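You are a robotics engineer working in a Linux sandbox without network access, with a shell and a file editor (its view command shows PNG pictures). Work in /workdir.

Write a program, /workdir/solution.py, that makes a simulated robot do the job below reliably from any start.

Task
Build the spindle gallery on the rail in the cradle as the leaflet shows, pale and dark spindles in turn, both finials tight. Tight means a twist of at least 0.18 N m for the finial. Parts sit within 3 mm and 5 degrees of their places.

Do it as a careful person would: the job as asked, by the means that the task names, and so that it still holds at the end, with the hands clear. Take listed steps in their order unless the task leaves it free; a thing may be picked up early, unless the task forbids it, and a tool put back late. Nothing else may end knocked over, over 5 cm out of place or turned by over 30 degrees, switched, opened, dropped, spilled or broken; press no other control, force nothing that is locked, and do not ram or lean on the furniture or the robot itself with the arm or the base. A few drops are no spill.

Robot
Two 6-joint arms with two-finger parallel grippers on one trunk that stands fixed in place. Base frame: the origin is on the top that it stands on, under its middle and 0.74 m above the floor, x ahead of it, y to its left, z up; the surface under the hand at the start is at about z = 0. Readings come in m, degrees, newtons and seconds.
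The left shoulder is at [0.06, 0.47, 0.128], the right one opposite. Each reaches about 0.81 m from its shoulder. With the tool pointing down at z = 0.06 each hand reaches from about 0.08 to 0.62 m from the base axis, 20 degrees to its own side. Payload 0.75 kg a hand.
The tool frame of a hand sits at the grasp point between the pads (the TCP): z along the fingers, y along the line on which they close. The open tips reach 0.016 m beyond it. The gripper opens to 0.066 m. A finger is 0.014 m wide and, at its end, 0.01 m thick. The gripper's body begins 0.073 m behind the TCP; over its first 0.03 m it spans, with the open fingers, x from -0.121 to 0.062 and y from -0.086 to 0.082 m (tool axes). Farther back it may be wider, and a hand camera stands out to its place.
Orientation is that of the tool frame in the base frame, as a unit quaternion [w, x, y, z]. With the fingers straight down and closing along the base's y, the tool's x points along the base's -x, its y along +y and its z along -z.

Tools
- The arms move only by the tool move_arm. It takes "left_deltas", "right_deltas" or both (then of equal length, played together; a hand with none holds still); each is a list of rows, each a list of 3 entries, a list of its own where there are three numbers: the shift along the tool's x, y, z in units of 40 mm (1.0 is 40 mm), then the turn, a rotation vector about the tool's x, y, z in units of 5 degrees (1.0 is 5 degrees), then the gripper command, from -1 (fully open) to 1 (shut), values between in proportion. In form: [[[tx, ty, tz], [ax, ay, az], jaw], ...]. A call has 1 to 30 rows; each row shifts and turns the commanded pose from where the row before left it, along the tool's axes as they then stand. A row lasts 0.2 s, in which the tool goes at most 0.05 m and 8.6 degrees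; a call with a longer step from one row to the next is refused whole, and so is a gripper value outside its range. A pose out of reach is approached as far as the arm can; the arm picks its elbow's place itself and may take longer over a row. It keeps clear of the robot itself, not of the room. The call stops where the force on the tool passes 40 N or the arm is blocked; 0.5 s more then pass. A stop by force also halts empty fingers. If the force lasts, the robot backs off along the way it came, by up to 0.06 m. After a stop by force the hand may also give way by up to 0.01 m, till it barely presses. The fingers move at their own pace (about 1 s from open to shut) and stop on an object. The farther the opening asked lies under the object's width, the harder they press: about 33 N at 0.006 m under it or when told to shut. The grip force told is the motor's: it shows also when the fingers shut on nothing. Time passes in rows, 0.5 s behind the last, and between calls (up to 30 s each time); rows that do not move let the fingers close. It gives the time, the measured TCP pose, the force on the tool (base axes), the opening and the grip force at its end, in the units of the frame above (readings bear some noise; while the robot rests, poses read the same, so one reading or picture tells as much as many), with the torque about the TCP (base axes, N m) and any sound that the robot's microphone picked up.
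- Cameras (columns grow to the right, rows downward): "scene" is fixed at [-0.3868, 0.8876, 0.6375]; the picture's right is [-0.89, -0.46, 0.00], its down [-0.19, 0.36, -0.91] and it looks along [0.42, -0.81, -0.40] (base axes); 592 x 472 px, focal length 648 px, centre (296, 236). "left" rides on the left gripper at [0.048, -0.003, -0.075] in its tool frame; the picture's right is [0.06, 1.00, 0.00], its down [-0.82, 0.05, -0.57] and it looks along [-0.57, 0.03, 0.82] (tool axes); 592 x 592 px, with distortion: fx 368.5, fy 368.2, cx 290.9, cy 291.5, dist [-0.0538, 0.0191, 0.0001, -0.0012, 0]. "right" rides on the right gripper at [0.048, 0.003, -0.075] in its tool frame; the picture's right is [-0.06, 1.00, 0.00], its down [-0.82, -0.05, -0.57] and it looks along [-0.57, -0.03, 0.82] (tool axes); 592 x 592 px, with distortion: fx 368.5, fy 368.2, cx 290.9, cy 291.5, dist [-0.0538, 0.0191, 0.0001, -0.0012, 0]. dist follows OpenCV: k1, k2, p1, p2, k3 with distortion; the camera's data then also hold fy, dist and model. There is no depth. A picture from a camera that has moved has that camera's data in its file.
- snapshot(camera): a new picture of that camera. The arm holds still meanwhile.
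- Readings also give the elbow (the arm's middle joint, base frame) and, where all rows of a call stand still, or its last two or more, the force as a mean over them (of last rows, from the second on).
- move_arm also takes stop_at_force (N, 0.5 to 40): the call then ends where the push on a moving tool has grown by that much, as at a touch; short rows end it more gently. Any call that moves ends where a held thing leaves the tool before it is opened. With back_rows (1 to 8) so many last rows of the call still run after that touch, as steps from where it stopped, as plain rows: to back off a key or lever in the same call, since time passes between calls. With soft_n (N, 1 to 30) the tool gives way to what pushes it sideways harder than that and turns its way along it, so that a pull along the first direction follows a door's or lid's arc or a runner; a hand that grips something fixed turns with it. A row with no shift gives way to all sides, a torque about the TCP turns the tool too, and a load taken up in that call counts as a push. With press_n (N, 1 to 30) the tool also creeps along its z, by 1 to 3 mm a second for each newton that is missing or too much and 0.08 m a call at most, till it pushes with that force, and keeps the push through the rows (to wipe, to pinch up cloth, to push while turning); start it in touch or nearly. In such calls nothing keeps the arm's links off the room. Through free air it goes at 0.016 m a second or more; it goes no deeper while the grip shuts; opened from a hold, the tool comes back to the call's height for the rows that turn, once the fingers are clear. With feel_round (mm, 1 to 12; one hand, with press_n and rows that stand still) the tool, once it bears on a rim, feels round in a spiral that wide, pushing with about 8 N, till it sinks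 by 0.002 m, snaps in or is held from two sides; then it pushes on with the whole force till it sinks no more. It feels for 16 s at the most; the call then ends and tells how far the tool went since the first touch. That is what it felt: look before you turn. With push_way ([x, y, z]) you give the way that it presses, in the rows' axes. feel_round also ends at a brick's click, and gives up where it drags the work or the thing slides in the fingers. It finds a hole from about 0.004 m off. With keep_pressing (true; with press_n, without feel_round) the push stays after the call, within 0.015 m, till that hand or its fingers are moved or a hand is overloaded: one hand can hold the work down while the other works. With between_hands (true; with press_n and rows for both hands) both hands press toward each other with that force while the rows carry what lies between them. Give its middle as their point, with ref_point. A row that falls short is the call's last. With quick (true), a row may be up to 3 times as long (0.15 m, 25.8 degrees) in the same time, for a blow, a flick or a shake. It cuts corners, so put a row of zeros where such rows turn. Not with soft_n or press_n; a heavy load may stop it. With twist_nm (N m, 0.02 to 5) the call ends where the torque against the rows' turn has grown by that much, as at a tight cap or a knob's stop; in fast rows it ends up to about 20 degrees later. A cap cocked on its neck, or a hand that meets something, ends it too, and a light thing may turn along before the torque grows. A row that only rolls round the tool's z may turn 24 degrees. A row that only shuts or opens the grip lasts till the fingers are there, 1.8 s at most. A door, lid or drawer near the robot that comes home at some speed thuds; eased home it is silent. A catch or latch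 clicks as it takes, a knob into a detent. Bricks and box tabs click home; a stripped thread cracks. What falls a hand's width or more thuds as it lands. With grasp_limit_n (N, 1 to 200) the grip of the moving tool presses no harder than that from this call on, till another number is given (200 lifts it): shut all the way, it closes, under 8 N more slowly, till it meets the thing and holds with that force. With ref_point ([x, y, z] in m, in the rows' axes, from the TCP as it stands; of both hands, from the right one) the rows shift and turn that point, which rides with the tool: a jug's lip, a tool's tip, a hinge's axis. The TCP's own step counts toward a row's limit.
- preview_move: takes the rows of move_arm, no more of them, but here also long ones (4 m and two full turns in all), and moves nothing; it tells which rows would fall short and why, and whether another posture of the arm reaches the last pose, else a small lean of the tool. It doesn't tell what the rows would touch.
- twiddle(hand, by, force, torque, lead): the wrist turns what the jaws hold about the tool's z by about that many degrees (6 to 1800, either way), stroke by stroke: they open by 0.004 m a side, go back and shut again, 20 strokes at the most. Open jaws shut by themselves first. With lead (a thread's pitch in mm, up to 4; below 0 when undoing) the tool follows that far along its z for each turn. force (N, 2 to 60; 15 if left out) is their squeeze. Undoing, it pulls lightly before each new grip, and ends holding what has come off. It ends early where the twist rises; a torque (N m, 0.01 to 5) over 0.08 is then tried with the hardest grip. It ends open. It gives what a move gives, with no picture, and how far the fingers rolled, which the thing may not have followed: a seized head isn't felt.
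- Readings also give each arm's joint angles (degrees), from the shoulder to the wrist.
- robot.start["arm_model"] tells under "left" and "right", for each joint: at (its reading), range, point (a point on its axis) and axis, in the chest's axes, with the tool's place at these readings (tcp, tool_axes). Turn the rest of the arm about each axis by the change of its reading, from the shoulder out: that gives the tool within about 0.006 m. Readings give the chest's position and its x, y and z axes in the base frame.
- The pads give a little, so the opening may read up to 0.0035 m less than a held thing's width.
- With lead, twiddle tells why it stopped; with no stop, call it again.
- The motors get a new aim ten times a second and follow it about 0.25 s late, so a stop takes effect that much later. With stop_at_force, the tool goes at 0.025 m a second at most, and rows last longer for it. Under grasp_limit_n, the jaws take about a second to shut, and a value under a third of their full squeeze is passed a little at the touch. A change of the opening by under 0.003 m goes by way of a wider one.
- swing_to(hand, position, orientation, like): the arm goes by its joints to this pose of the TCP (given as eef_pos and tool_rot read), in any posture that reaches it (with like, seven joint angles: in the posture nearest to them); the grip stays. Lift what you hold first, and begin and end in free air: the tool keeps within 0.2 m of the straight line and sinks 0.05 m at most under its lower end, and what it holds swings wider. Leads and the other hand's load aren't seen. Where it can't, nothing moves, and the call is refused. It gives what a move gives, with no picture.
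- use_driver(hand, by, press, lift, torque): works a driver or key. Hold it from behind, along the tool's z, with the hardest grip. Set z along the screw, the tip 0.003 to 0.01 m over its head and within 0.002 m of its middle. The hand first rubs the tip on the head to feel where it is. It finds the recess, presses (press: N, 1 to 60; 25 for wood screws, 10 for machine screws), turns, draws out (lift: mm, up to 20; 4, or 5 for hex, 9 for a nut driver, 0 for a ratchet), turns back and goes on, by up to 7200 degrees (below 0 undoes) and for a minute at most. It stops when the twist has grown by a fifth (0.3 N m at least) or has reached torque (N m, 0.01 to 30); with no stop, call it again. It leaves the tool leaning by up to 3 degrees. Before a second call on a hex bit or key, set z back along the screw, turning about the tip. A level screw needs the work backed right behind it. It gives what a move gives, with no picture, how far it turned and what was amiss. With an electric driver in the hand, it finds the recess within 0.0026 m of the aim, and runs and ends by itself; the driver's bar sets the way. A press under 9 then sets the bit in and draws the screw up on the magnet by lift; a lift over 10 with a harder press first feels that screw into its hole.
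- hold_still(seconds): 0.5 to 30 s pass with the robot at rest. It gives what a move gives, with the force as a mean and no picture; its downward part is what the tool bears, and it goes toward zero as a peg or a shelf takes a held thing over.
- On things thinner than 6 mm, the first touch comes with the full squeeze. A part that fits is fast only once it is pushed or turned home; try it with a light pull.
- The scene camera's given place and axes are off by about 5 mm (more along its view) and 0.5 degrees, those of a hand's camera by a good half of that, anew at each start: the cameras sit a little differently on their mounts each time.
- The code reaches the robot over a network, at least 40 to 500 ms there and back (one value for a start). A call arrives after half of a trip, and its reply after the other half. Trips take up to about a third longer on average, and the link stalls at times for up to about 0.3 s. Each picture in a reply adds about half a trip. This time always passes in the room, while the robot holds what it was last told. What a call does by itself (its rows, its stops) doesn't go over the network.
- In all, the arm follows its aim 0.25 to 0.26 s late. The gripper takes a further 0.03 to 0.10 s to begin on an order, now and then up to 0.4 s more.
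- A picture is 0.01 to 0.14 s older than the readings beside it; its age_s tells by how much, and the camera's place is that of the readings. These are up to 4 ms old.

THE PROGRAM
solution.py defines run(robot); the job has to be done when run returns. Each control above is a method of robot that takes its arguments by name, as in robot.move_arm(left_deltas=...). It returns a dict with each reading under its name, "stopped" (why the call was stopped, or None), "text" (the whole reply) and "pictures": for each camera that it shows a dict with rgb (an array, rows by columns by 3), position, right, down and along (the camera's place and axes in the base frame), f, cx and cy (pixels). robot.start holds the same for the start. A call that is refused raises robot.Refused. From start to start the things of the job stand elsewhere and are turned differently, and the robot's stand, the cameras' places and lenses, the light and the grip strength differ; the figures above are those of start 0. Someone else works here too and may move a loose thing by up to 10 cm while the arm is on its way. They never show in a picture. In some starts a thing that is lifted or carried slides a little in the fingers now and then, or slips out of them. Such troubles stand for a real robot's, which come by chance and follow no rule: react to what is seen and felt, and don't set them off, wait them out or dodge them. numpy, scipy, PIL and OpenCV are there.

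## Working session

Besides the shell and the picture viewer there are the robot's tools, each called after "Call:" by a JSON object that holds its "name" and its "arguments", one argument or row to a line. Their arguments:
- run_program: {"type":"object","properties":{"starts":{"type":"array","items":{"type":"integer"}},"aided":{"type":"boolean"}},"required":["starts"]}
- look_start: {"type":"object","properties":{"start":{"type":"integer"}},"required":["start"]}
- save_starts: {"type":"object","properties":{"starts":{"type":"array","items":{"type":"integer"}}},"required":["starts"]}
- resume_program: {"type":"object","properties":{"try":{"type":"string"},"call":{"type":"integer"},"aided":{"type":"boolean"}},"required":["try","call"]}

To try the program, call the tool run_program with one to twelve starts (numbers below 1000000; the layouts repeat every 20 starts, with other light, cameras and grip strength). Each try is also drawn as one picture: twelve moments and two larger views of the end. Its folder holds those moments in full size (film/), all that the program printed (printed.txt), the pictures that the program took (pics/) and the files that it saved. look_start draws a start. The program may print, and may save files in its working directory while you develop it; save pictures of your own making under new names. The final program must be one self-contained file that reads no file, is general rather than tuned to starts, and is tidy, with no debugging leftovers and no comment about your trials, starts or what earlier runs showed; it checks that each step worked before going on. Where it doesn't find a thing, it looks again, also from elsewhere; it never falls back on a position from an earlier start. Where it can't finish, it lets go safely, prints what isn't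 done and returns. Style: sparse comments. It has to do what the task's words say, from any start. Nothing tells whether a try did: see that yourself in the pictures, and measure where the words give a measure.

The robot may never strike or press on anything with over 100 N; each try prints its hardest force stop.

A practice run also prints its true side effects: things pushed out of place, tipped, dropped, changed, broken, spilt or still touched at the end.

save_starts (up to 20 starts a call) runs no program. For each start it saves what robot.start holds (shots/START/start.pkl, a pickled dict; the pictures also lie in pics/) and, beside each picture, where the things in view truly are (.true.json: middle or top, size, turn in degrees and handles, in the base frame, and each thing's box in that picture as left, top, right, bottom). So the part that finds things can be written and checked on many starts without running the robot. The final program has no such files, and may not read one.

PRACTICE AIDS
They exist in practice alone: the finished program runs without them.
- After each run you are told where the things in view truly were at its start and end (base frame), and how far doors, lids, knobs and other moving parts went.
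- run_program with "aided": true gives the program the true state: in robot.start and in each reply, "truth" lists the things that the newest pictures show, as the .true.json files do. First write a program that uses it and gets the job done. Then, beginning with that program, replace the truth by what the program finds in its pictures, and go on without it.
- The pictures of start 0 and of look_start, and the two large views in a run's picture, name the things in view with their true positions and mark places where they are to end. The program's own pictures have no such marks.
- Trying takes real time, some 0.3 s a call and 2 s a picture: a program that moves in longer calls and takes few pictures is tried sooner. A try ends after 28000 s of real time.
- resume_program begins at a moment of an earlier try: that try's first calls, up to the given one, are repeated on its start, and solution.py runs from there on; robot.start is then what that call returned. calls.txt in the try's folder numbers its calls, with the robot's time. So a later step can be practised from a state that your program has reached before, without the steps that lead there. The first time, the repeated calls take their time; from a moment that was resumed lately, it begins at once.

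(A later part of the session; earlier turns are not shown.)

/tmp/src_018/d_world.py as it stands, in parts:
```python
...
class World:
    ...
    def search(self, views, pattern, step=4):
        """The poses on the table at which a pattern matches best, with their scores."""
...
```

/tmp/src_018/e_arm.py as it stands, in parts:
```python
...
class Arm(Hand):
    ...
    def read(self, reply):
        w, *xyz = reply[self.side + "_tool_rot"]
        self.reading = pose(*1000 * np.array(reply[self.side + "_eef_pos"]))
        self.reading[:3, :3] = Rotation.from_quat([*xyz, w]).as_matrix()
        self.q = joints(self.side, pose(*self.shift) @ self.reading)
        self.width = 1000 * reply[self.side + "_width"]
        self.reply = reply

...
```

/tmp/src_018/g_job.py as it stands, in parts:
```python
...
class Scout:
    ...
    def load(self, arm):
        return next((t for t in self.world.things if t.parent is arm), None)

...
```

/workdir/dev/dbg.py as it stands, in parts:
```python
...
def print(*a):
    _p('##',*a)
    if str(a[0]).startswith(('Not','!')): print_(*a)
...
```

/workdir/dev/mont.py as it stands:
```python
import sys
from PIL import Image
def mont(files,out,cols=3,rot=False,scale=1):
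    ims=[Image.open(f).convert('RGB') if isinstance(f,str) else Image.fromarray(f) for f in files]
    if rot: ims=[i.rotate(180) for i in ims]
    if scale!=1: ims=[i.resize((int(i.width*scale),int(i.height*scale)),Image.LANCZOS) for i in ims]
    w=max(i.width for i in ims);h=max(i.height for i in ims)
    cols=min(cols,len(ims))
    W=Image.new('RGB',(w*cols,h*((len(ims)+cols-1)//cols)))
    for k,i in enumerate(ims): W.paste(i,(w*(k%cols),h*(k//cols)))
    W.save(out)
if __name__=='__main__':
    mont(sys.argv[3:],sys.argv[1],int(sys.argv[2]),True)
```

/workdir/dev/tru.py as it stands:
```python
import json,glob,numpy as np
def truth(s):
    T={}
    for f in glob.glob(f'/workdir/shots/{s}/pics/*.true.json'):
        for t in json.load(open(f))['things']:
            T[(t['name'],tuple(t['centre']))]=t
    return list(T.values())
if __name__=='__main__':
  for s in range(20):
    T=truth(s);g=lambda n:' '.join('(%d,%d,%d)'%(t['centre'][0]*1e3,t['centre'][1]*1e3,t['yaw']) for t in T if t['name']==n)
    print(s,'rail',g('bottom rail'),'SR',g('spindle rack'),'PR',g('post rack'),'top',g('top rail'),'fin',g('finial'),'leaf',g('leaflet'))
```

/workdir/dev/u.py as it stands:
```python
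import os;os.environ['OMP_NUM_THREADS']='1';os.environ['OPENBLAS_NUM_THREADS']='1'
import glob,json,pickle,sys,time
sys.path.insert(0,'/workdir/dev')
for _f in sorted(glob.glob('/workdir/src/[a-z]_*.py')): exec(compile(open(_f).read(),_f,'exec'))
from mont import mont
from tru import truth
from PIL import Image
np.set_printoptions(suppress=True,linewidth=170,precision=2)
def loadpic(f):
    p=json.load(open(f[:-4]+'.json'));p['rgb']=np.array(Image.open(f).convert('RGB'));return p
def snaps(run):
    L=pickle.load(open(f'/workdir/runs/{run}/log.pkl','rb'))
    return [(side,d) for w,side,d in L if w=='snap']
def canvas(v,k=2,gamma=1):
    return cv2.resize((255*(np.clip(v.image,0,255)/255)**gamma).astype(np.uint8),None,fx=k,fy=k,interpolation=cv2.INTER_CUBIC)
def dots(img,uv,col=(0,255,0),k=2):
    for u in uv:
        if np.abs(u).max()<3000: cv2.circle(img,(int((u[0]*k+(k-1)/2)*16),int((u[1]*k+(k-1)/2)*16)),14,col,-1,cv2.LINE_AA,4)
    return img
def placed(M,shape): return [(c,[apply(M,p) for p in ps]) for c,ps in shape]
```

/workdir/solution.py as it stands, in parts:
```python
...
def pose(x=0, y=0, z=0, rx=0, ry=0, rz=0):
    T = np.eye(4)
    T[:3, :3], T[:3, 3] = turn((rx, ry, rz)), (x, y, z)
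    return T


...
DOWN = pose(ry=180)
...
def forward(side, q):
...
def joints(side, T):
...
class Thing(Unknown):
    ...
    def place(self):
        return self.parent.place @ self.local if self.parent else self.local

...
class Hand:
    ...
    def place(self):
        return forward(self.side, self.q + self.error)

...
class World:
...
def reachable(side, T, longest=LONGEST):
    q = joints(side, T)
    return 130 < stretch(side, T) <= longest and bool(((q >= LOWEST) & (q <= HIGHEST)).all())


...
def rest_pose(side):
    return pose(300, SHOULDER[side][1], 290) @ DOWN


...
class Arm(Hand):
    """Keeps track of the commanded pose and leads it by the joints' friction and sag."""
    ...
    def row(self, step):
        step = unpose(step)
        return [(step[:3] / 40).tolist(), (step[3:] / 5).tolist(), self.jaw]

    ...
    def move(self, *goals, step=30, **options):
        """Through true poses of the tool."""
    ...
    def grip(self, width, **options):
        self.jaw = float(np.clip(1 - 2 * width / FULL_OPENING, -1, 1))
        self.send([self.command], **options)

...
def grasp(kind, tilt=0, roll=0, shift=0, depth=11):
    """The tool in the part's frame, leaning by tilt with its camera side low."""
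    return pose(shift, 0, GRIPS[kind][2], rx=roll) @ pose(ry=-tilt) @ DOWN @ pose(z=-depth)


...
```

View /tmp/a.png

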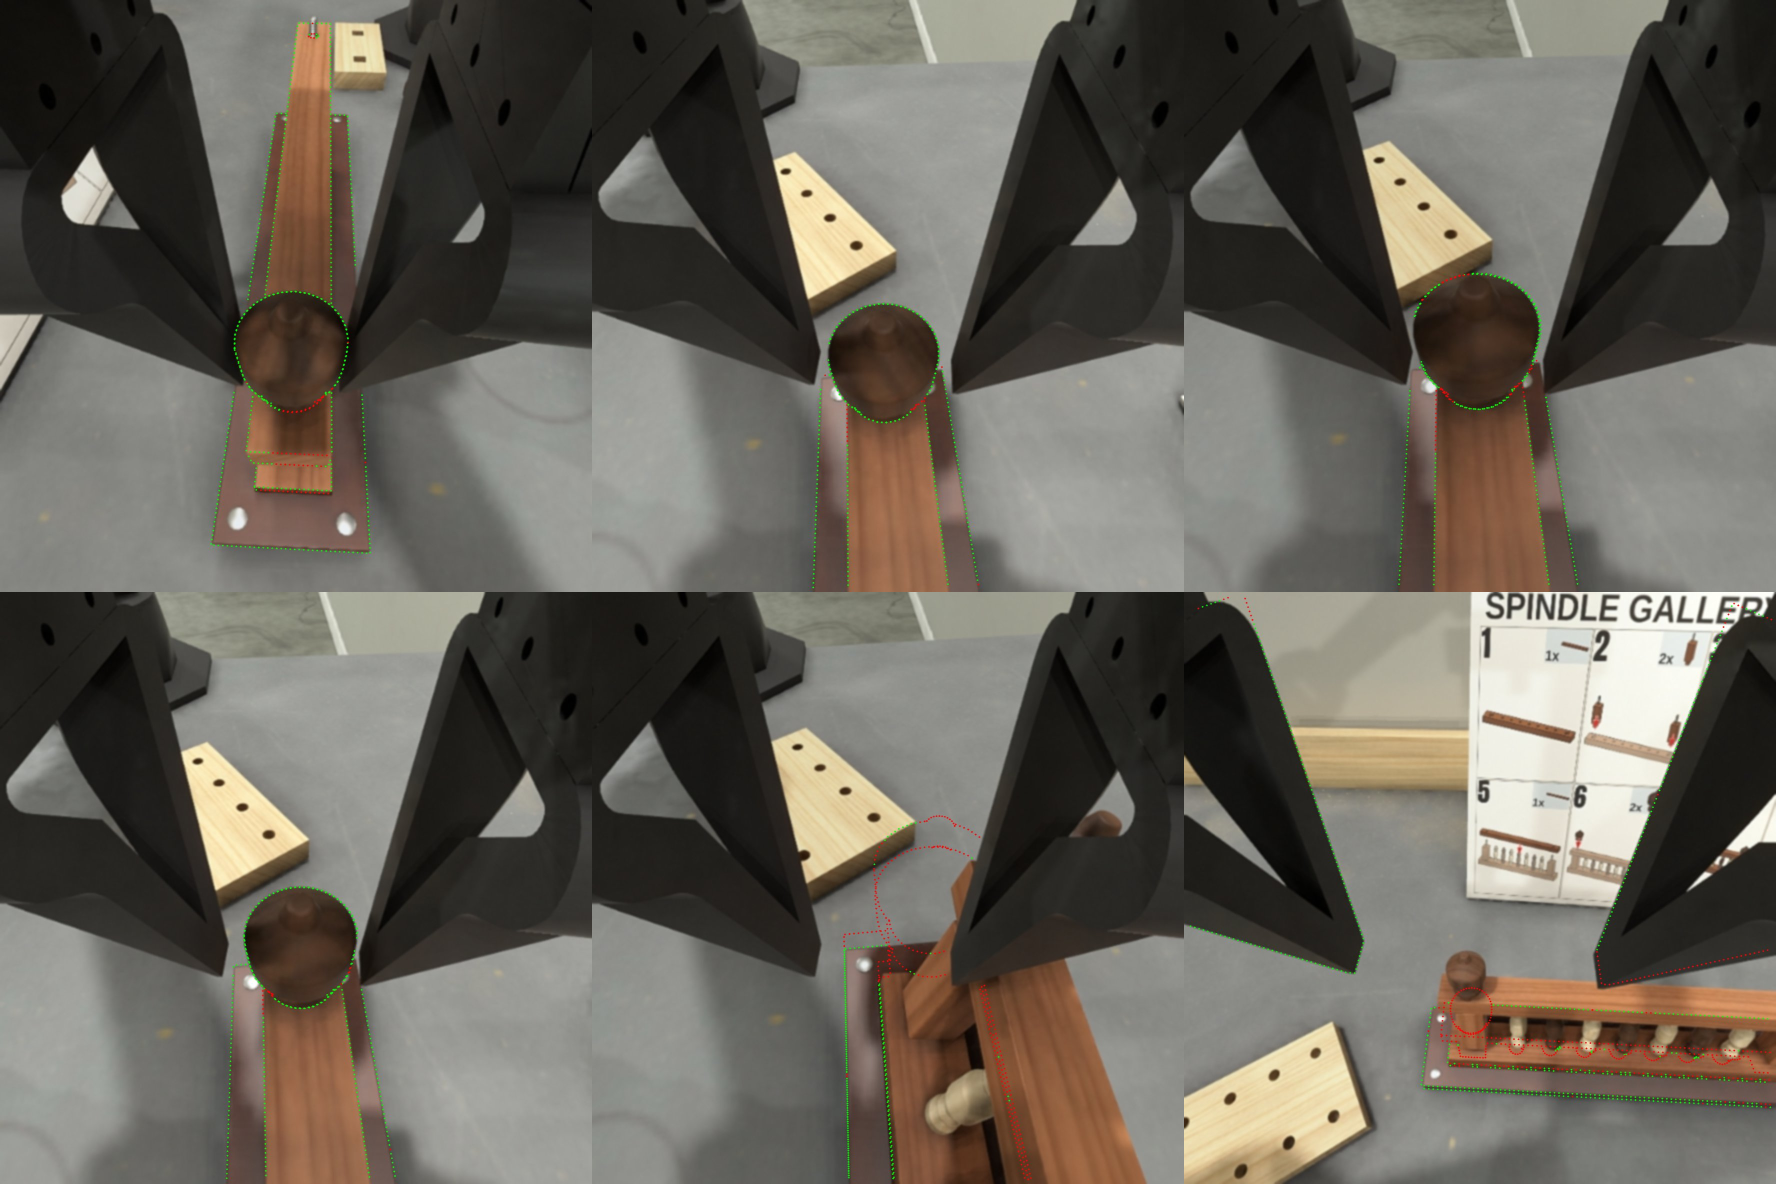

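```bash
cd /workdir && cat > dev/sc.py <<'E'
import sys,re,glob
for d in sorted(glob.glob(f'runs/{sys.argv[1]}_*')):
    out=[];new=False
    for l in open(d+'/dbg.txt'):
        if l.startswith('## finial') : out.append('\n     ')
        m=re.match(r'\s+roll (-?\d+) (\{.*?\}) q5 (\S+) T \[(.*?)\].*? w \S+ ?(.*)',l)
        if m and int(m[1])>0:
            k='P' if 'press' in m[2] else 'T' if 'step' in m[2] else 's'
            out.append(k+(f'{m[1]}' if int(m[1])<290 and k!='T' else '')+(f'!{float(m[3])+150:.0f}' if m[5] else ''));new=True
        m=re.match(r'##   finial at (\S+) hand off \[(.*)\]',l)
        if m and new: out.append(f'({m[1]},{float(m[2].split()[2]):.0f})');new=False
        if 'pushed' in l and out: out.append('h'+l.split(']]')[0].split(',')[-1].strip())
    print(d[-8:],' '.join(out))
E
python dev/sc.py 018
```

```text
start112 
      
      h4.7 P124 (4.78,6) P (4.39,11) P (3.58,9) s (2.74,4) s (1.94,5) s (1.14,5) s (0.49,6) s!264 (-0.53,4) T!11 
      
      
      
      
      
      
     
start113 
      h4.0 P119 (4.76,7) P (4.14,10) s (3.49,4) s (3.11,3) s (1.97,3) s (1.37,4) s (0.37,4) s!277 (-0.55,2) T (-0.72,2) T!29 
      h3.4 P184 (3.47,8) s (2.28,7) s (1.81,6) s (1.33,7) s (0.76,-0) s (-0.08,-1) s (-0.85,-2) s!191 (-0.89,-1) T!38
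start114 
start115 
      
      h4.0 P123 (4.66,4) P (4.06,7) s (3.34,3) s (2.69,5) s (1.66,5) s (0.9,5) s (0.15,4) s!262 (-0.6,3) T!16 
      h3.4 P178 (4.71,3) P (3.82,8) s (2.71,6) s (2.26,5) s (1.47,4) s (0.19,3) s (-0.64,4) s!199 (-1.14,2) T!22
start116 
      
      h4.6 P126 (4.78,7) P (4.29,13) P
start117 
      h4.2 P123 (4.8,6) P (4.1,7) s (3.6,6) s (2.74,3) s (1.99,4) s (1.18,4) s (0.39,4) s!251 (-0.66,2) T!19 
      h3.9 P186 (5.49,8) P (4.84,12) P (2.77,7) s (1.99,5) s (1.11,5) s (0.01,4) s (-0.8,4) s!204 (-0.46,5) T!30
start118 
      
      h3.8 P122 (4.71,9) P (3.81,6) s (3.06,3) s (2.38,4) s (1.49,4) s (0.9,4) s (0.07,4) s!264 (-0.83,3) T!14 
      h3.7 P188 (4.75,10) P (3.44,7) s (2.34,4) s (1.56,4) s (0.59,4) s (-0.85,4) s (-1.72,5) s!205 (-1.72,4) T!27
start119 
      
      h4.9 P106 (4.72,5) P (4.08,7) s (3.64,6) s (2.74,4) s (2.24,6) s (1.35,4) s (0.77,6) s!272 (-0.3,3) T!26 
      h4.0 P189 (5.02,6) P (3.03,4) s (2.28,5) s (1.39,5) s (0.05,3) s (-0.33,5) s (-1.4,4) s!196 (-1.49,2) T!19
start126 
      
      h4.3 P129 (4.98,4) P (4.47,8) P (3.66,8) s (2.59,3) s (1.92,3) s (1.09,5) s (0.34,5) s!268 (-0.3,2) T!10 
      h3.6 P172 (4.64,3) P (3.73,7) s (2.99,5) s (2.25,6) s (1.11,5) s (0.44,5) s (-0.58,4) s!211 (-1.23,2) T!24
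start131 
      h9.1 h4.4 P163 (4.77,8) P (4.37,8) P (3.89,12) s (3.23,5) s (2.34,7) s (1.76,6) s (1.21,4) s!222 (0.24,-3) T!27 
      h3.8 P176 (4.93,4) P (4.15,5) P (3.12,5) s (2.28,4) s (1.68,4) s (0.72,4) s (-0.25,4) s!207 (-0.52,2) T!18
```

```bash
cd /workdir && cat dev/prev.py | head -30; cat > dev/e6.py <<'E'

def run(robot):
    W=World();arm=Arm(robot,W,'right');f=open('prev.txt','w')
    arm.move(pose(z=70)@arm.place,rest_pose('right'))
    def ask(T):
        st=[joints('right',S) for S in (rest_pose('right'),pose(z=200)@T,T)]
        poses=[forward('right',q) for a,b in zip([arm.command]+st,st) for q in np.linspace(a,b,4)]
        rows=[arm.row(inv(A)@B) for A,B in zip(poses,poses[1:])]
        try: return robot.preview_move(right_deltas=rows)['text']
        except robot.Refused as r: return 'REFUSED '+str(r)
    n=0
    for x,y in ((170,-368),(160,-378),(180,-358)):
        for yaw in (-3,87,177,267):
            for tilt in (-30,-20,-10,0,10,15,20,30,40):
                T=pose(x,y,54,rz=yaw)@grasp('post',tilt)
                q=joints('right',T)
                if not reachable('right',T): print(x,y,yaw,tilt,q.round(),'unreach',file=f);continue
                print(x,y,yaw,tilt,q.round(),ask(T).replace('\n',' '),file=f)
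E
cat src/[a-z]_*.py dev/e6.py > solution.py; cp runs/018_start114/moves.txt /tmp/m114.txt; grep -n "preview" dev/*.py | head
```

```text
exec(open('dev/u.py').read())
import re,collections
D=pickle.load(open('runs/015_start5/prev.pkl','rb'))
why=collections.Counter();S=[]
for Ts,t in D:
    m=re.search(r'\(row (\d+): ([^;]*)',t)
    first=int(m.group(1))-4 if m else 99
    why[m.group(2) if m else 'ok']+=1
    if first<0: why['lead']+=1;continue
    for i,T in enumerate(Ts):
        if i<=first: S.append((T,i<first,m.group(2) if m and i==first else ''))
print(why)
def gaps(solids):
    R=Crowd([(np.eye(4),solids)]);h=hand_crowd(66)
    return np.array([R.gap(h,pose(z=0)@T,80) if apply(T,h.points)[:,2].min()>3 else np.nan for T,ok,w in S])
if __name__=='__main__':
    g=gaps(ROBOT_SOLIDS);ok=np.array([s[1] for s in S]);sh=np.array([s[0][1,3]>230 for s in S])
    for name,m in(('shoulder',sh),('trunk',~sh)):
        print(name,'bad gaps',np.sort(g[m&~ok&np.isfinite(g)]).round(0))
        print(' ok hist',np.histogram(g[m&ok&np.isfinite(g)],[-100,-10,0,5,10,15,20,30,40,60,81])[0])
    for (T,o,w),x in zip(S,g):
        if not o and x>12: print(T[:3,3].round(),joints('left',T).round(),round(x),w)
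dev/e2.py:6:    o=robot.preview_move(right_deltas=[[[0,0,0],[0,0,0],-1],[[0,10,0],[0,0,0],-1]]);print(o['text'],o.keys())
dev/e6.py:9:        try: return robot.preview_move(right_deltas=rows)['text']
```

Call:
{"name": "run_program", "arguments": {
  "starts": [114]
}}

```text
start 114: the program ran to its end; ended at 18 s after 109 calls; force stops 0; side effects: none; picture: runs/019_start114/film.png
truly, at the start (base frame, m): top rail middle [0.212, 0.305, 0.008], turned 85.0 degrees; pale spindle middle [0.055, 0.21, 0.047], turned -98.0 degrees; dark spindle middle [0.046, 0.139, 0.047], turned -98.0 degrees; pale spindle middle [0.05, 0.175, 0.047], turned -98.0 degrees; dark spindle middle [0.041, 0.103, 0.047], turned -98.0 degrees; pale spindle middle [0.101, 0.131, 0.047], turned -98.0 degrees; dark spindle middle [0.111, 0.203, 0.047], turned -98.0 degrees; pale spindle middle [0.106, 0.167, 0.047], turned -98.0 degrees; corner post middle [0.173, -0.298, 0.054], turned -93.0 degrees; corner post middle [0.17, -0.368, 0.054], turned -93.0 degrees; finial middle [0.031, -0.331, 0.018], turned 98.0 degrees; finial middle [0.367, -0.249, 0.018], turned -62.0 degrees; leaflet middle [0.456, 0.006, 0.133], turned -92.0 degrees; bottom rail middle [0.19, -0.038, 0.018], turned -90.0 degrees; spindle rack middle [0.076, 0.153, 0.01], turned -98.0 degrees; post rack middle [0.171, -0.333, 0.01], turned -93.0 degrees
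truly, at the end (base frame, m): top rail middle [0.212, 0.305, 0.008], turned 85.0 degrees; pale spindle middle [0.055, 0.21, 0.047], turned -98.0 degrees; dark spindle middle [0.046, 0.139, 0.047], turned -98.0 degrees; pale spindle middle [0.05, 0.175, 0.047], turned -98.0 degrees; dark spindle middle [0.041, 0.103, 0.047], turned -98.0 degrees; pale spindle middle [0.101, 0.131, 0.047], turned -98.0 degrees; dark spindle middle [0.111, 0.203, 0.047], turned -98.0 degrees; pale spindle middle [0.106, 0.167, 0.047], turned -98.0 degrees; corner post middle [0.173, -0.298, 0.054], turned -93.0 degrees; corner post middle [0.17, -0.368, 0.054], turned -93.0 degrees; finial middle [0.031, -0.331, 0.018], turned 98.0 degrees; finial middle [0.367, -0.249, 0.018], turned -62.0 degrees; post rack middle [0.171, -0.333, 0.01], turned -93.0 degrees; leaflet middle [0.456, 0.006, 0.133], turned -92.0 degrees
```

```bash
cd /workdir && head -3 runs/019_start114/prev.txt | cut -c1-500; python - <<'E'
import re
for l in open('/workdir/runs/019_start114/prev.txt'):
    a,b=l.split(']',1)
    if 'unreach' in b: s='unreach'
    else:
        m=re.search(r'12 \(([^)]*)\)',b); s=m[1][:90] if m else 'ok'
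    if l.startswith('170') or 'unreach' not in s: print(a+']',s)
E
grep -n "^('right'" runs/018_start114/moves.txt | sed -n 1,200p | tail -n 24 | head -4 | cut -c1-600
```

```text
170 -368 -3 -30 [ 24.   2. 129.  14.  76.  21.] right hand would fall short: row 11 (row 11: the arm would meet the robot's body; short by 0.005 m and 0.0 degrees; no clear posture reaches the last pose from here; it does with the tool turned by [-13.0, 1.0, 7.0] degrees about the base axes)
170 -368 -3 -20 [ 28.  -6. 133.  11.  71.  26.] right hand would fall short: row 11 (row 11: the arm would meet the robot's body; short by 0.004 m and 0.0 degrees; no clear posture reaches the last pose from here; it does with the tool turned by [-14.0, 1.0, 5.0] degrees about the base axes)
170 -368 -3 -10 [ 34. -14. 137.   7.  65.  34.] every row is in reach
170 -368 -3 -30 [ 24.   2. 129.  14.  76.  21.] ok
170 -368 -3 -20 [ 28.  -6. 133.  11.  71.  26.] ok
170 -368 -3 -10 [ 34. -14. 137.   7.  65.  34.] ok
170 -368 -3 0 [ 43. -21. 141.  -0.  60.  46.] ok
170 -368 -3 10 [ 55. -27. 145. -10.  57.  63.] ok
170 -368 -3 15 [ 62. -29. 146. -16.  57.  73.] ok
170 -368 -3 20 [ 70. -30. 148. -23.  58.  85.] ok
170 -368 -3 30 [ 87. -28. 151. -34.  63. 108.] ok
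170 -368 -3 40 [103. -22. 153. -42.  69. 129.] ok
170 -368 87 -30 [ 61.   2. 129. -13.  77. -20.] ok
170 -368 87 -20 [ 57.  -6. 133. -10.  71. -25.] ok
170 -368 87 -10 [ 51. -14. 137.  -6.  65. -33.] ok
170 -368 87 0 [ 43. -21. 141.   0.  60. -44.] ok
170 -368 87 10 [ 31. -27. 145.  10.  57. -61.] ok
170 -368 87 15 [ 24. -29. 147.  16.  57. -71.] ok
170 -368 87 20 [ 16. -30. 148.  23.  58. -83.] ok
170 -368 87 30 [  -2.  -29.  151.   34.   62. -106.] ok
170 -368 87 40 [ -18.  -23.  154.   42.   68. -127.] ok
170 -368 177 -30 [ 87. -28. 151. -34.  63. -72.] ok
170 -368 177 -20 [ 70. -30. 148. -23.  58. -95.] ok
170 -368 177 -10 [  55.  -27.  145.  -10.   57. -117.] ok
170 -368 177 0 [  43.  -21.  141.    0.   60. -134.] ok
170 -368 177 10 [  34.  -14.  137.    7.   65. -146.] ok
170 -368 177 15 [  31.  -10.  135.    9.   68. -150.] ok
170 -368 177 20 [  28.   -6.  133.   11.   71. -154.] ok
170 -368 177 30 [  24.    2.  129.   14.   76. -159.] ok
170 -368 177 40 [  21.   10.  126.   15.   82. -163.] ok
170 -368 267 -30 [ -2. -29. 151.  34.  62.  74.] ok
170 -368 267 -20 [ 16. -30. 148.  23.  58.  97.] ok
170 -368 267 -10 [ 31. -27. 145.  10.  57. 119.] ok
170 -368 267 0 [ 43. -21. 141.  -0.  60. 136.] ok
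170 -368 267 10 [ 51. -14. 137.  -6.  65. 147.] ok
170 -368 267 15 [ 54. -10. 135.  -9.  68. 151.] ok
170 -368 267 20 [ 57.  -6. 133. -10.  71. 155.] ok
170 -368 267 30 [ 61.   2. 129. -13.  77. 160.] ok
170 -368 267 40 [ 64.  10. 125. -15.  82. 164.] ok
160 -378 -3 -30 [ 23.  -1. 132.  13.  77.  20.] ok
160 -378 -3 -20 [ 27.  -9. 135.  10.  71.  25.] ok
160 -378 -3 -10 [ 33. -17. 139.   6.  66.  33.] ok
160 -378 -3 0 [ 43. -25. 143.  -0.  62.  46.] ok
160 -378 -3 10 [ 56. -31. 146. -10.  60.  64.] ok
160 -378 -3 15 [ 64. -33. 148. -16.  60.  75.] ok
160 -378 -3 20 [ 74. -34. 150. -22.  61.  87.] ok
160 -378 -3 30 [ 93. -32. 152. -33.  67. 111.] ok
160 -378 -3 40 [110. -24. 154. -38.  73. 132.] ok
160 -378 87 -30 [ 62.  -0. 132. -13.  77. -19.] ok
160 -378 87 -20 [ 58.  -9. 135. -10.  71. -25.] ok
160 -378 87 -10 [ 52. -17. 139.  -6.  66. -32.] ok
160 -378 87 0 [ 43. -25. 143.   0.  62. -44.] ok
160 -378 87 10 [ 29. -31. 147.  10.  60. -62.] ok
160 -378 87 15 [ 21. -33. 148.  16.  60. -73.] ok
160 -378 87 20 [ 12. -34. 150.  22.  61. -85.] ok
160 -378 87 30 [  -8.  -33.  152.   33.   67. -110.] ok
160 -378 87 40 [ -25.  -25.  154.   39.   73. -131.] ok
160 -378 177 -30 [ 93. -32. 152. -33.  67. -69.] ok
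160 -378 177 -20 [ 74. -34. 150. -22.  61. -93.] ok
160 -378 177 -10 [  56.  -31.  146.  -10.   60. -116.] ok
160 -378 177 0 [  43.  -25.  143.    0.   62. -134.] ok
160 -378 177 10 [  33.  -17.  139.    6.   66. -147.] ok
160 -378 177 15 [  30.  -13.  137.    9.   69. -151.] ok
160 -378 177 20 [  27.   -9.  135.   10.   71. -155.] ok
160 -378 177 30 [  23.   -1.  132.   13.   77. -160.] ok
160 -378 177 40 [  20.    8.  128.   15.   82. -164.] ok
160 -378 267 -30 [ -8. -33. 152.  33.  67.  70.] ok
160 -378 267 -20 [ 12. -34. 150.  22.  61.  95.] ok
160 -378 267 -10 [ 29. -31. 147.  10.  60. 118.] ok
160 -378 267 0 [ 43. -25. 143.  -0.  62. 136.] ok
160 -378 267 10 [ 52. -17. 139.  -6.  66. 148.] ok
160 -378 267 15 [ 55. -13. 137.  -8.  69. 152.] ok
160 -378 267 20 [ 58.  -9. 135. -10.  71. 155.] ok
160 -378 267 30 [ 62.  -0. 132. -13.  77. 161.] ok
160 -378 267 40 [ 65.   8. 128. -14.  82. 165.] ok
180 -358 -3 -30 [ 25.   4. 127.  14.  76.  22.] ok
180 -358 -3 -20 [ 29.  -3. 131.  11.  70.  27.] ok
180 -358 -3 -10 [ 35. -11. 135.   7.  64.  35.] ok
180 -358 -3 0 [ 43. -18. 139.  -0.  59.  46.] ok
180 -358 -3 10 [ 54. -23. 143. -10.  55.  62.] ok
180 -358 -3 15 [ 60. -25. 144. -16.  55.  72.] ok
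180 -358 -3 20 [ 67. -26. 146. -23.  55.  83.] ok
180 -358 -3 30 [ 83. -25. 149. -36.  59. 106.] ok
180 -358 -3 40 [ 97. -20. 152. -44.  65. 126.] ok
180 -358 87 -30 [ 60.   5. 126. -13.  77. -21.] ok
180 -358 87 -20 [ 56.  -3. 130. -11.  70. -26.] ok
180 -358 87 -10 [ 51. -11. 135.  -7.  64. -33.] ok
180 -358 87 0 [ 43. -18. 139.   0.  59. -44.] ok
180 -358 87 10 [ 33. -23. 143.  10.  55. -60.] ok
180 -358 87 15 [ 26. -25. 145.  16.  54. -70.] ok
180 -358 87 20 [ 19. -27. 147.  23.  55. -80.] ok
180 -358 87 30 [   3.  -26.  150.   36.   58. -103.] ok
180 -358 87 40 [ -12.  -21.  152.   45.   64. -125.] ok
180 -358 177 -30 [ 83. -25. 149. -36.  59. -74.] ok
180 -358 177 -20 [ 67. -26. 146. -23.  55. -97.] ok
180 -358 177 -10 [  54.  -23.  143.  -10.   55. -118.] ok
180 -358 177 0 [  43.  -18.  139.    0.   59. -134.] ok
180 -358 177 10 [  35.  -11.  135.    7.   64. -145.] ok
180 -358 177 15 [  32.   -7.  133.    9.   67. -150.] ok
180 -358 177 20 [  29.   -3.  131.   11.   70. -153.] ok
180 -358 177 30 [  25.    4.  127.   14.   76. -158.] ok
180 -358 177 40 [  22.   12.  123.   16.   83. -162.] ok
180 -358 267 -30 [  3. -26. 150.  36.  58.  77.] ok
180 -358 267 -20 [ 19. -27. 147.  23.  55. 100.] ok
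180 -358 267 -10 [ 33. -23. 143.  10.  55. 120.] ok
180 -358 267 0 [ 43. -18. 139.  -0.  59. 136.] ok
180 -358 267 10 [ 51. -11. 135.  -7.  64. 147.] ok
180 -358 267 15 [ 54.  -7. 133.  -9.  67. 151.] ok
180 -358 267 20 [ 56.  -3. 130. -11.  70. 154.] ok
180 -358 267 30 [ 60.   5. 126. -13.  77. 159.] ok
180 -358 267 40 [ 63.  12. 123. -15.  83. 163.] ok
50:('right', [75.027, 46.734, 57.865, 5.184, 58.881, -20.628], [74.956, 46.976, 57.855, 5.294, 59.227, -20.801], [[75.118, 43.517, 56.244, 5.274, 60.673, -20.493], [75.118, 42.866, 54.619, 5.025, 62.935, -20.234], [75.126, 42.553, 53.628, 4.954, 64.233, -20.083]], 3, [75.117, 45.208, 54.906, 5.015, 63.909, -20.142], True, {}, [1.0, -1.0, -1.0, -1.0, 1.0, 1.0])
52:('right', [75.126, 42.553, 53.628, 4.954, 64.233, -20.083], [75.069, 45.117, 55.029, 5.148, 63.826, -20.322], [[59.393, -11.676, 118.674, -6.936, 83.168, 132.14], [58.211, -12.993, 119.864, -7.351, 84.02, 135.535], [57.092, -14.154, 120.89, -7.745, 84.778, 138.465], [56.026, -15.19, 121.789, -8.124, 85.458, 141.028], [54.99, -16.138, 122.598, -8.496, 86.082, 143.329], [53.947, -17.037, 123.354, -8.873, 86.674, 145.474]], 31, [54.124, -15.965, 122.876, -8.785, 86.706, 145.024], True, {}, [-1.0, -1.0, 1.0, -1.0, 1.0, 1.0])
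53:('right', [53.951, -16.854, 123.079, -8.868, 86.819, 145.306], [54.124, -15.965, 122.876, -8.785, 86.706, 145.024], [[53.951, -16.854, 123.079, -8.868, 86.819, 145.306]], 1, [54.045, -16.031, 123.019, -8.765, 86.742, 145.109], True, {}, [-1.0, -1.0, 1.0, -1.0, 1.0, 1.0])
55:('right', [53.951, -16.854, 123.079, -8.868, 86.819, 145.306], [53.91, -15.932, 122.939, -8.75, 86.684, 144.874], [[53.58, -15.255, 124.468, -8.955, 84.736, 145.048], [53.239, -14.808, 127.323, -9.204, 81.54, 145.004], [52.852, -14.126, 130.076, -9.466, 78.207, 144.874], [52.634, -13.674, 131.453, -9.608, 76.429, 144.779]], 4, [52.674, -14.197, 131.092, -9.429, 77.293, 144.671], True, {}, [-1.0, 1.0, 1.0, -1.0, -1.0, -0.17])
```

```bash
cd /workdir && python - <<'E'
import re,collections
R=collections.defaultdict(list)
for l in open('/workdir/runs/019_start114/prev.txt'):
    a,b=l.split(']',1);x,y,yaw,t=a.split()[:4]
    m=re.findall(r'short by (\S+) m',b)
    R[x,y,yaw].append(f"{t}:"+('.' if 'every row' in b else 'U' if 'unreach' in b else 'X'+(m[-1][3:] if m else '?')))
for k,v in R.items(): print(k,' '.join(v))
E
grep "^170 -368 267 1[05]" runs/019_start114/prev.txt | cut -c1-400; python - <<'E'
exec(open('/workdir/dev/u.py').read())
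x,P,things,q,width,side=pickle.load(open('/workdir/runs/018_start114/st025.pkl','rb'))
print(x[:36].round(2))
E
```

```text
('170', '-368', '-3') -30:X05 -20:X04 -10:. 0:X06 10:X1 15:X14 20:X17 30:X23 40:X41
('170', '-368', '87') -30:. -20:. -10:. 0:. 10:X07 15:X1 20:X11 30:X16 40:X3
('170', '-368', '177') -30:X26 -20:X18 -10:X14 0:X07 10:X05 15:X05 20:X05 30:X08 40:X08
('170', '-368', '267') -30:X16 -20:X11 -10:X07 0:. 10:. 15:. 20:. 30:. 40:.
('160', '-378', '-3') -30:X35 -20:X36 -10:X37 0:X37 10:X39 15:X4 20:X38 30:X4 40:X59
('160', '-378', '87') -30:X34 -20:X35 -10:X35 0:X34 10:X35 15:X35 20:X36 30:X38 40:X53
('160', '-378', '177') -30:X42 -20:X4 -10:X39 0:X39 10:X39 15:X38 20:X37 30:X37 40:X36
('160', '-378', '267') -30:X38 -20:X36 -10:X35 0:X34 10:X35 15:X35 20:X35 30:X34 40:X32
('180', '-358', '-3') -30:. -20:. -10:. 0:. 10:. 15:X04 20:X06 30:X12 40:X28
('180', '-358', '87') -30:. -20:. -10:. 0:. 10:. 15:. 20:X07 30:X12 40:X19
('180', '-358', '177') -30:X14 -20:X08 -10:X04 0:. 10:. 15:. 20:. 30:. 40:.
('180', '-358', '267') -30:X14 -20:X08 -10:. 0:. 10:. 15:. 20:. 30:. 40:.
170 -368 267 10 [ 51. -14. 137.  -6.  65. 147.] every row is in reach
170 -368 267 15 [ 54. -10. 135.  -9.  68. 151.] every row is in reach
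[ 0.28 -0.33  0.13 -0.74  0.74  1.64  0.01  0.03  0.05 -0.11 -0.03  0.02  0.71 -1.67 -2.38  0.01  0.44 -0.19  0.33  0.1  -1.12  0.78 -0.2   2.9  -0.02  0.01 -0.02  0.19
  0.02 -0.01  0.06  0.06 -2.96 -0.66 -0.19  0.22]
```

```bash
cd /workdir && cat > dev/e6.py <<'E'

def run(robot):
    W=World();arm=Arm(robot,W,'right');f=open('prev.txt','w')
    arm.move(pose(z=70)@arm.place,rest_pose('right'))
    def ask(T):
        st=[joints('right',S) for S in (rest_pose('right'),pose(z=200)@T,T)]
        poses=[forward('right',q) for a,b in zip([arm.command]+st,st) for q in np.linspace(a,b,4)]
        rows=[arm.row(inv(A)@B) for A,B in zip(poses,poses[1:])]
        try: return robot.preview_move(right_deltas=rows)['text']
        except robot.Refused as r: return 'REFUSED '+str(r)
    def edge(az,z,yaw,tilt):
        lo,hi=90,200
        for _ in range(7):
            r=(lo+hi)/2
            T=pose(60+r*np.cos(np.radians(az)),-470+r*np.sin(np.radians(az)),z,rz=yaw)@pose(ry=-tilt)@DOWN
            if ' 11 (' in ask(T): lo=r
            else: hi=r
        return round(hi)
    for w in (66,30):
        arm.grip(w)
        for az in (20,43,70,100):
            for dy,tilt in ((-136,15),(44,0),(0,0),(90,0)):
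                print(w,'az',az,'yaw-az',dy,'tilt',tilt,[edge(az,z,az+dy,tilt) for z in (30,50,65,80,100,130)],file=f,flush=True)
    T=pose(60+128*np.cos(np.radians(20)),-470+128*np.sin(np.radians(20)),160,rz=20)@DOWN
    arm.move(pose(z=100)@T,T)
    try: arm.move(pose(z=-100)@T,step=15)
    except Trouble: pass
    print(arm.reply['text'],arm.reply['stopped'],arm.place[:3,3],T[:3,3],file=f)
E
cat src/[a-z]_*.py dev/e6.py > solution.py
```

```text
(no output)
```

Call:
{"name": "run_program", "arguments": {
  "starts": [0]
}}

```text
start 0: the program ran to its end; ended at 452 s after 1349 calls; force stops 1, the hardest at 47 N; side effects: none; picture: runs/020_start0/film.png
truly, at the start (base frame, m): top rail middle [0.324, -0.176, 0.008], turned -102.0 degrees; pale spindle middle [0.158, 0.212, 0.047], turned -65.0 degrees; dark spindle middle [0.188, 0.147, 0.047], turned -65.0 degrees; pale spindle middle [0.173, 0.18, 0.047], turned -65.0 degrees; dark spindle middle [0.203, 0.114, 0.047], turned -65.0 degrees; pale spindle middle [0.239, 0.17, 0.047], turned -65.0 degrees; dark spindle middle [0.209, 0.236, 0.047], turned -65.0 degrees; pale spindle middle [0.224, 0.203, 0.047], turned -65.0 degrees; corner post middle [0.218, -0.329, 0.054], turned -125.0 degrees; corner post middle [0.177, -0.386, 0.054], turned -125.0 degrees; finial middle [0.057, -0.258, 0.018], turned 67.0 degrees; finial middle [0.124, -0.104, 0.018], turned -138.0 degrees; spindle rack middle [0.206, 0.175, 0.01], turned -65.0 degrees; leaflet middle [0.512, -0.12, 0.133], turned -90.0 degrees; bottom rail middle [0.24, -0.088, 0.018], turned -90.0 degrees; post rack middle [0.197, -0.357, 0.01], turned -125.0 degrees
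truly, at the end (base frame, m): top rail middle [0.324, -0.176, 0.008], turned -102.0 degrees; pale spindle middle [0.158, 0.212, 0.047], turned -65.0 degrees; dark spindle middle [0.188, 0.147, 0.047], turned -65.0 degrees; pale spindle middle [0.173, 0.18, 0.047], turned -65.0 degrees; dark spindle middle [0.203, 0.114, 0.047], turned -65.0 degrees; pale spindle middle [0.239, 0.17, 0.047], turned -65.0 degrees; dark spindle middle [0.209, 0.236, 0.047], turned -65.0 degrees; pale spindle middle [0.224, 0.203, 0.047], turned -65.0 degrees; corner post middle [0.218, -0.329, 0.054], turned -125.0 degrees; corner post middle [0.178, -0.385, 0.054], turned -125.0 degrees; finial middle [0.057, -0.258, 0.018], turned 67.0 degrees; finial middle [0.124, -0.104, 0.018], turned -138.0 degrees; post rack middle [0.197, -0.357, 0.01], turned -125.0 degrees; spindle rack middle [0.206, 0.175, 0.01], turned -65.0 degrees; bottom rail middle [0.24, -0.088, 0.018], turned -90.0 degrees; leaflet middle [0.512, -0.12, 0.133], turned -90.0 degrees
```

```bash
cd /workdir && cut -c1-700 runs/020_start0/prev.txt
```

```text
66 az 20 yaw-az -136 tilt 15 [164, 163, 154, 154, 101, 91]
66 az 20 yaw-az 44 tilt 0 [176, 165, 155, 150, 101, 91]
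66 az 20 yaw-az 0 tilt 0 [139, 127, 121, 120, 105, 91]
66 az 20 yaw-az 90 tilt 0 [176, 174, 166, 160, 111, 96]
66 az 43 yaw-az -136 tilt 15 [156, 154, 148, 148, 121, 91]
66 az 43 yaw-az 44 tilt 0 [171, 157, 148, 144, 120, 91]
66 az 43 yaw-az 0 tilt 0 [140, 128, 121, 121, 93, 91]
66 az 43 yaw-az 90 tilt 0 [179, 177, 169, 163, 122, 100]
66 az 70 yaw-az -136 tilt 15 [154, 152, 143, 141, 141, 91]
66 az 70 yaw-az 44 tilt 0 [164, 154, 152, 139, 138, 91]
66 az 70 yaw-az 0 tilt 0 [136, 124, 118, 118, 111, 91]
66 az 70 yaw-az 90 tilt 0 [171, 167, 160, 151, 144, 99]
66 az 100 yaw-az -136 tilt 15 [161, 159, 150, 150, 149, 91]
66 az 100 yaw-az 44 tilt 0 [174, 162, 161, 148, 148, 91]
66 az 100 yaw-az 0 tilt 0 [136, 124, 123, 118, 118, 91]
66 az 100 yaw-az 90 tilt 0 [174, 172, 172, 159, 159, 99]
30 az 20 yaw-az -136 tilt 15 [154, 153, 142, 142, 91, 91]
30 az 20 yaw-az 44 tilt 0 [165, 154, 144, 139, 102, 91]
30 az 20 yaw-az 0 tilt 0 [142, 130, 124, 124, 91, 91]
30 az 20 yaw-az 90 tilt 0 [158, 156, 148, 142, 93, 91]
30 az 43 yaw-az -136 tilt 15 [151, 149, 141, 141, 104, 91]
30 az 43 yaw-az 44 tilt 0 [163, 151, 142, 137, 103, 91]
30 az 43 yaw-az 0 tilt 0 [144, 132, 125, 125, 91, 91]
30 az 43 yaw-az 90 tilt 0 [161, 159, 151, 145, 104, 91]
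30 az 70 yaw-az -136 tilt 15 [142, 139, 132, 126, 125, 91]
30 az 70 yaw-az 44 tilt 0 [149, 141, 139, 124, 124, 91]
30 az 70 yaw-az 0 tilt 0 [136, 124, 118, 118, 110, 91]
30 az 70 yaw-az 90 tilt 0 [152, 149, 142, 133, 126, 91]
30 az 100 yaw-az -136 tilt 15 [152, 149, 139, 139, 138, 91]
30 az 100 yaw-az 44 tilt 0 [163, 153, 152, 138, 137, 91]
30 az 100 yaw-az 0 tilt 0 [140, 128, 127, 121, 121, 91]
30 az 100 yaw-az 90 tilt 0 [156, 154, 154, 141, 141, 91]
clock: 451.4
left_eef_pos: [0.3395, 0.1023, 0.2215]
left_tool_rot: [-0.003, 0.001, 1.0, 0.006]
left_ft_force: [0.1, 0.0, 0.0]
left_ft_torque: [0.0, 0.01, 0.02]
left_width: 0.0662
left_grasp_force: 0.0
left_joint angles: [52.8, 21.9, 0.0, 61.0, -0.1, 98.0, 52.7]
left_elbow: [0.1589, 0.3369, 0.3824]
right_eef_pos: [0.1828, -0.4223, 0.0798]
right_tool_rot: [0.008, -0.182, 0.983, 0.007]
right_ft_force: [-0.5, -0.6, 5.1]
right_ft_torque: [0.3, -0.03, 0.06]
right_width: 0.0297
right_grasp_force: 0.1
right_joint angles: [20.3, -40.3, 0.0, 153.0, 0.7, 66.3, -1.0]
right_elbow: [-0.0785, -0.5198, 0.3951]
right hand out of reach, approached as far as the arm can: row 8 (row 8: the arm would meet the robot's body; short by 0.005 m and 0.0 degrees)
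right joints allow a turn about the tool's z of: [40.0, -20.0]
chest position: [-0.0001, -0.0, 0.1282]
chest axes: [[1.0, 0.0, 0.0001], [0.0, 1.0, -0.0001], [-0.0001, 0.0001, 1.0]]
stops so far: 1, the hardest at 47 N
stopped in row 8 (right hand): the force on the tool passed its limit at 47 N (the readings are from after the stop); the commanded pose is now the measured one stopped in row 8 (right hand): the force on the tool passed its limit at 47 N (the readings are from after the stop); the commanded pose is now the measured one [ 182.8 -422.3   79.8] [ 180.28065546 -426.22142165  160.        ]
```

```bash
cd /workdir && cat > dev/e6.py <<'E'

def run(robot):
    W=World();arm=Arm(robot,W,'right');f=open('prev.txt','w')
    arm.move(pose(z=70)@arm.place,rest_pose('right'))
    def ask(Ts):
        st=[joints('right',S) for S in (rest_pose('right'),pose(z=200)@Ts[0],Ts[0])]
        poses=[forward('right',q) for a,b in zip([arm.command]+st,st) for q in np.linspace(a,b,4)]+Ts[1:]
        rows=[arm.row(inv(A)@B) for A,B in zip(poses,poses[1:])]
        return robot.preview_move(right_deltas=rows)['text']
    at=lambda r,z=65,az=43:pose(60+r*np.cos(np.radians(az)),-470+r*np.sin(np.radians(az)),z,rz=az+90)@DOWN
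    for w,j in ((66,-1),(66,0.1),(30,-1),(30,0.1)):
        arm.grip(w);arm.jaw=j
        print(w,j,ask([at(r) for r in (175,170,165,160,155,150,145,140)]),file=f)
E
cat src/[a-z]_*.py dev/e6.py > solution.py
```

```text
(no output)
```

Call:
{"name": "run_program", "arguments": {
  "starts": [0]
}}

```text
start 0: the program ran to its end; ended at 9 s after 9 calls; force stops 0; side effects: none; picture: runs/021_start0/film.png
truly, at the start (base frame, m): top rail middle [0.324, -0.176, 0.008], turned -102.0 degrees; pale spindle middle [0.158, 0.212, 0.047], turned -65.0 degrees; dark spindle middle [0.188, 0.147, 0.047], turned -65.0 degrees; pale spindle middle [0.173, 0.18, 0.047], turned -65.0 degrees; dark spindle middle [0.203, 0.114, 0.047], turned -65.0 degrees; pale spindle middle [0.239, 0.17, 0.047], turned -65.0 degrees; dark spindle middle [0.209, 0.236, 0.047], turned -65.0 degrees; pale spindle middle [0.224, 0.203, 0.047], turned -65.0 degrees; corner post middle [0.218, -0.329, 0.054], turned -125.0 degrees; corner post middle [0.177, -0.386, 0.054], turned -125.0 degrees; finial middle [0.057, -0.258, 0.018], turned 67.0 degrees; finial middle [0.124, -0.104, 0.018], turned -138.0 degrees; spindle rack middle [0.206, 0.175, 0.01], turned -65.0 degrees; leaflet middle [0.512, -0.12, 0.133], turned -90.0 degrees; bottom rail middle [0.24, -0.088, 0.018], turned -90.0 degrees; post rack middle [0.197, -0.357, 0.01], turned -125.0 degrees
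truly, at the end (base frame, m): top rail middle [0.324, -0.176, 0.008], turned -102.0 degrees; pale spindle middle [0.158, 0.212, 0.047], turned -65.0 degrees; dark spindle middle [0.188, 0.147, 0.047], turned -65.0 degrees; pale spindle middle [0.173, 0.18, 0.047], turned -65.0 degrees; dark spindle middle [0.203, 0.114, 0.047], turned -65.0 degrees; pale spindle middle [0.239, 0.17, 0.047], turned -65.0 degrees; dark spindle middle [0.209, 0.236, 0.047], turned -65.0 degrees; pale spindle middle [0.224, 0.203, 0.047], turned -65.0 degrees; corner post middle [0.218, -0.329, 0.054], turned -125.0 degrees; corner post middle [0.177, -0.386, 0.054], turned -125.0 degrees; finial middle [0.057, -0.258, 0.018], turned 67.0 degrees; finial middle [0.124, -0.104, 0.018], turned -138.0 degrees; spindle rack middle [0.206, 0.175, 0.01], turned -65.0 degrees; bottom rail middle [0.24, -0.088, 0.018], turned -90.0 degrees; leaflet middle [0.512, -0.12, 0.133], turned -90.0 degrees; post rack middle [0.197, -0.357, 0.01], turned -125.0 degrees
```

```bash
cd /workdir && cut -c1-500 runs/021_start0/prev.txt
```

```text
66 -1 right hand would fall short: row 13, 14, 15, 16, 17, 18 (row 13: the arm would meet the robot's body; short by 0.004 m and 0.0 degrees; no clear posture reaches the last pose from here)
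66 0.1 right hand would fall short: row 13, 14, 15, 16, 17, 18 (row 13: the arm would meet the robot's body; short by 0.004 m and 0.0 degrees; no clear posture reaches the last pose from here)
30 -1 right hand would fall short: row 17, 18 (row 17: the arm would meet the robot's body; short by 0.005 m and 0.0 degrees; no clear posture reaches the last pose from here)
30 0.1 right hand would fall short: row 17, 18 (row 17: the arm would meet the robot's body; short by 0.005 m and 0.0 degrees; no clear posture reaches the last pose from here)
```

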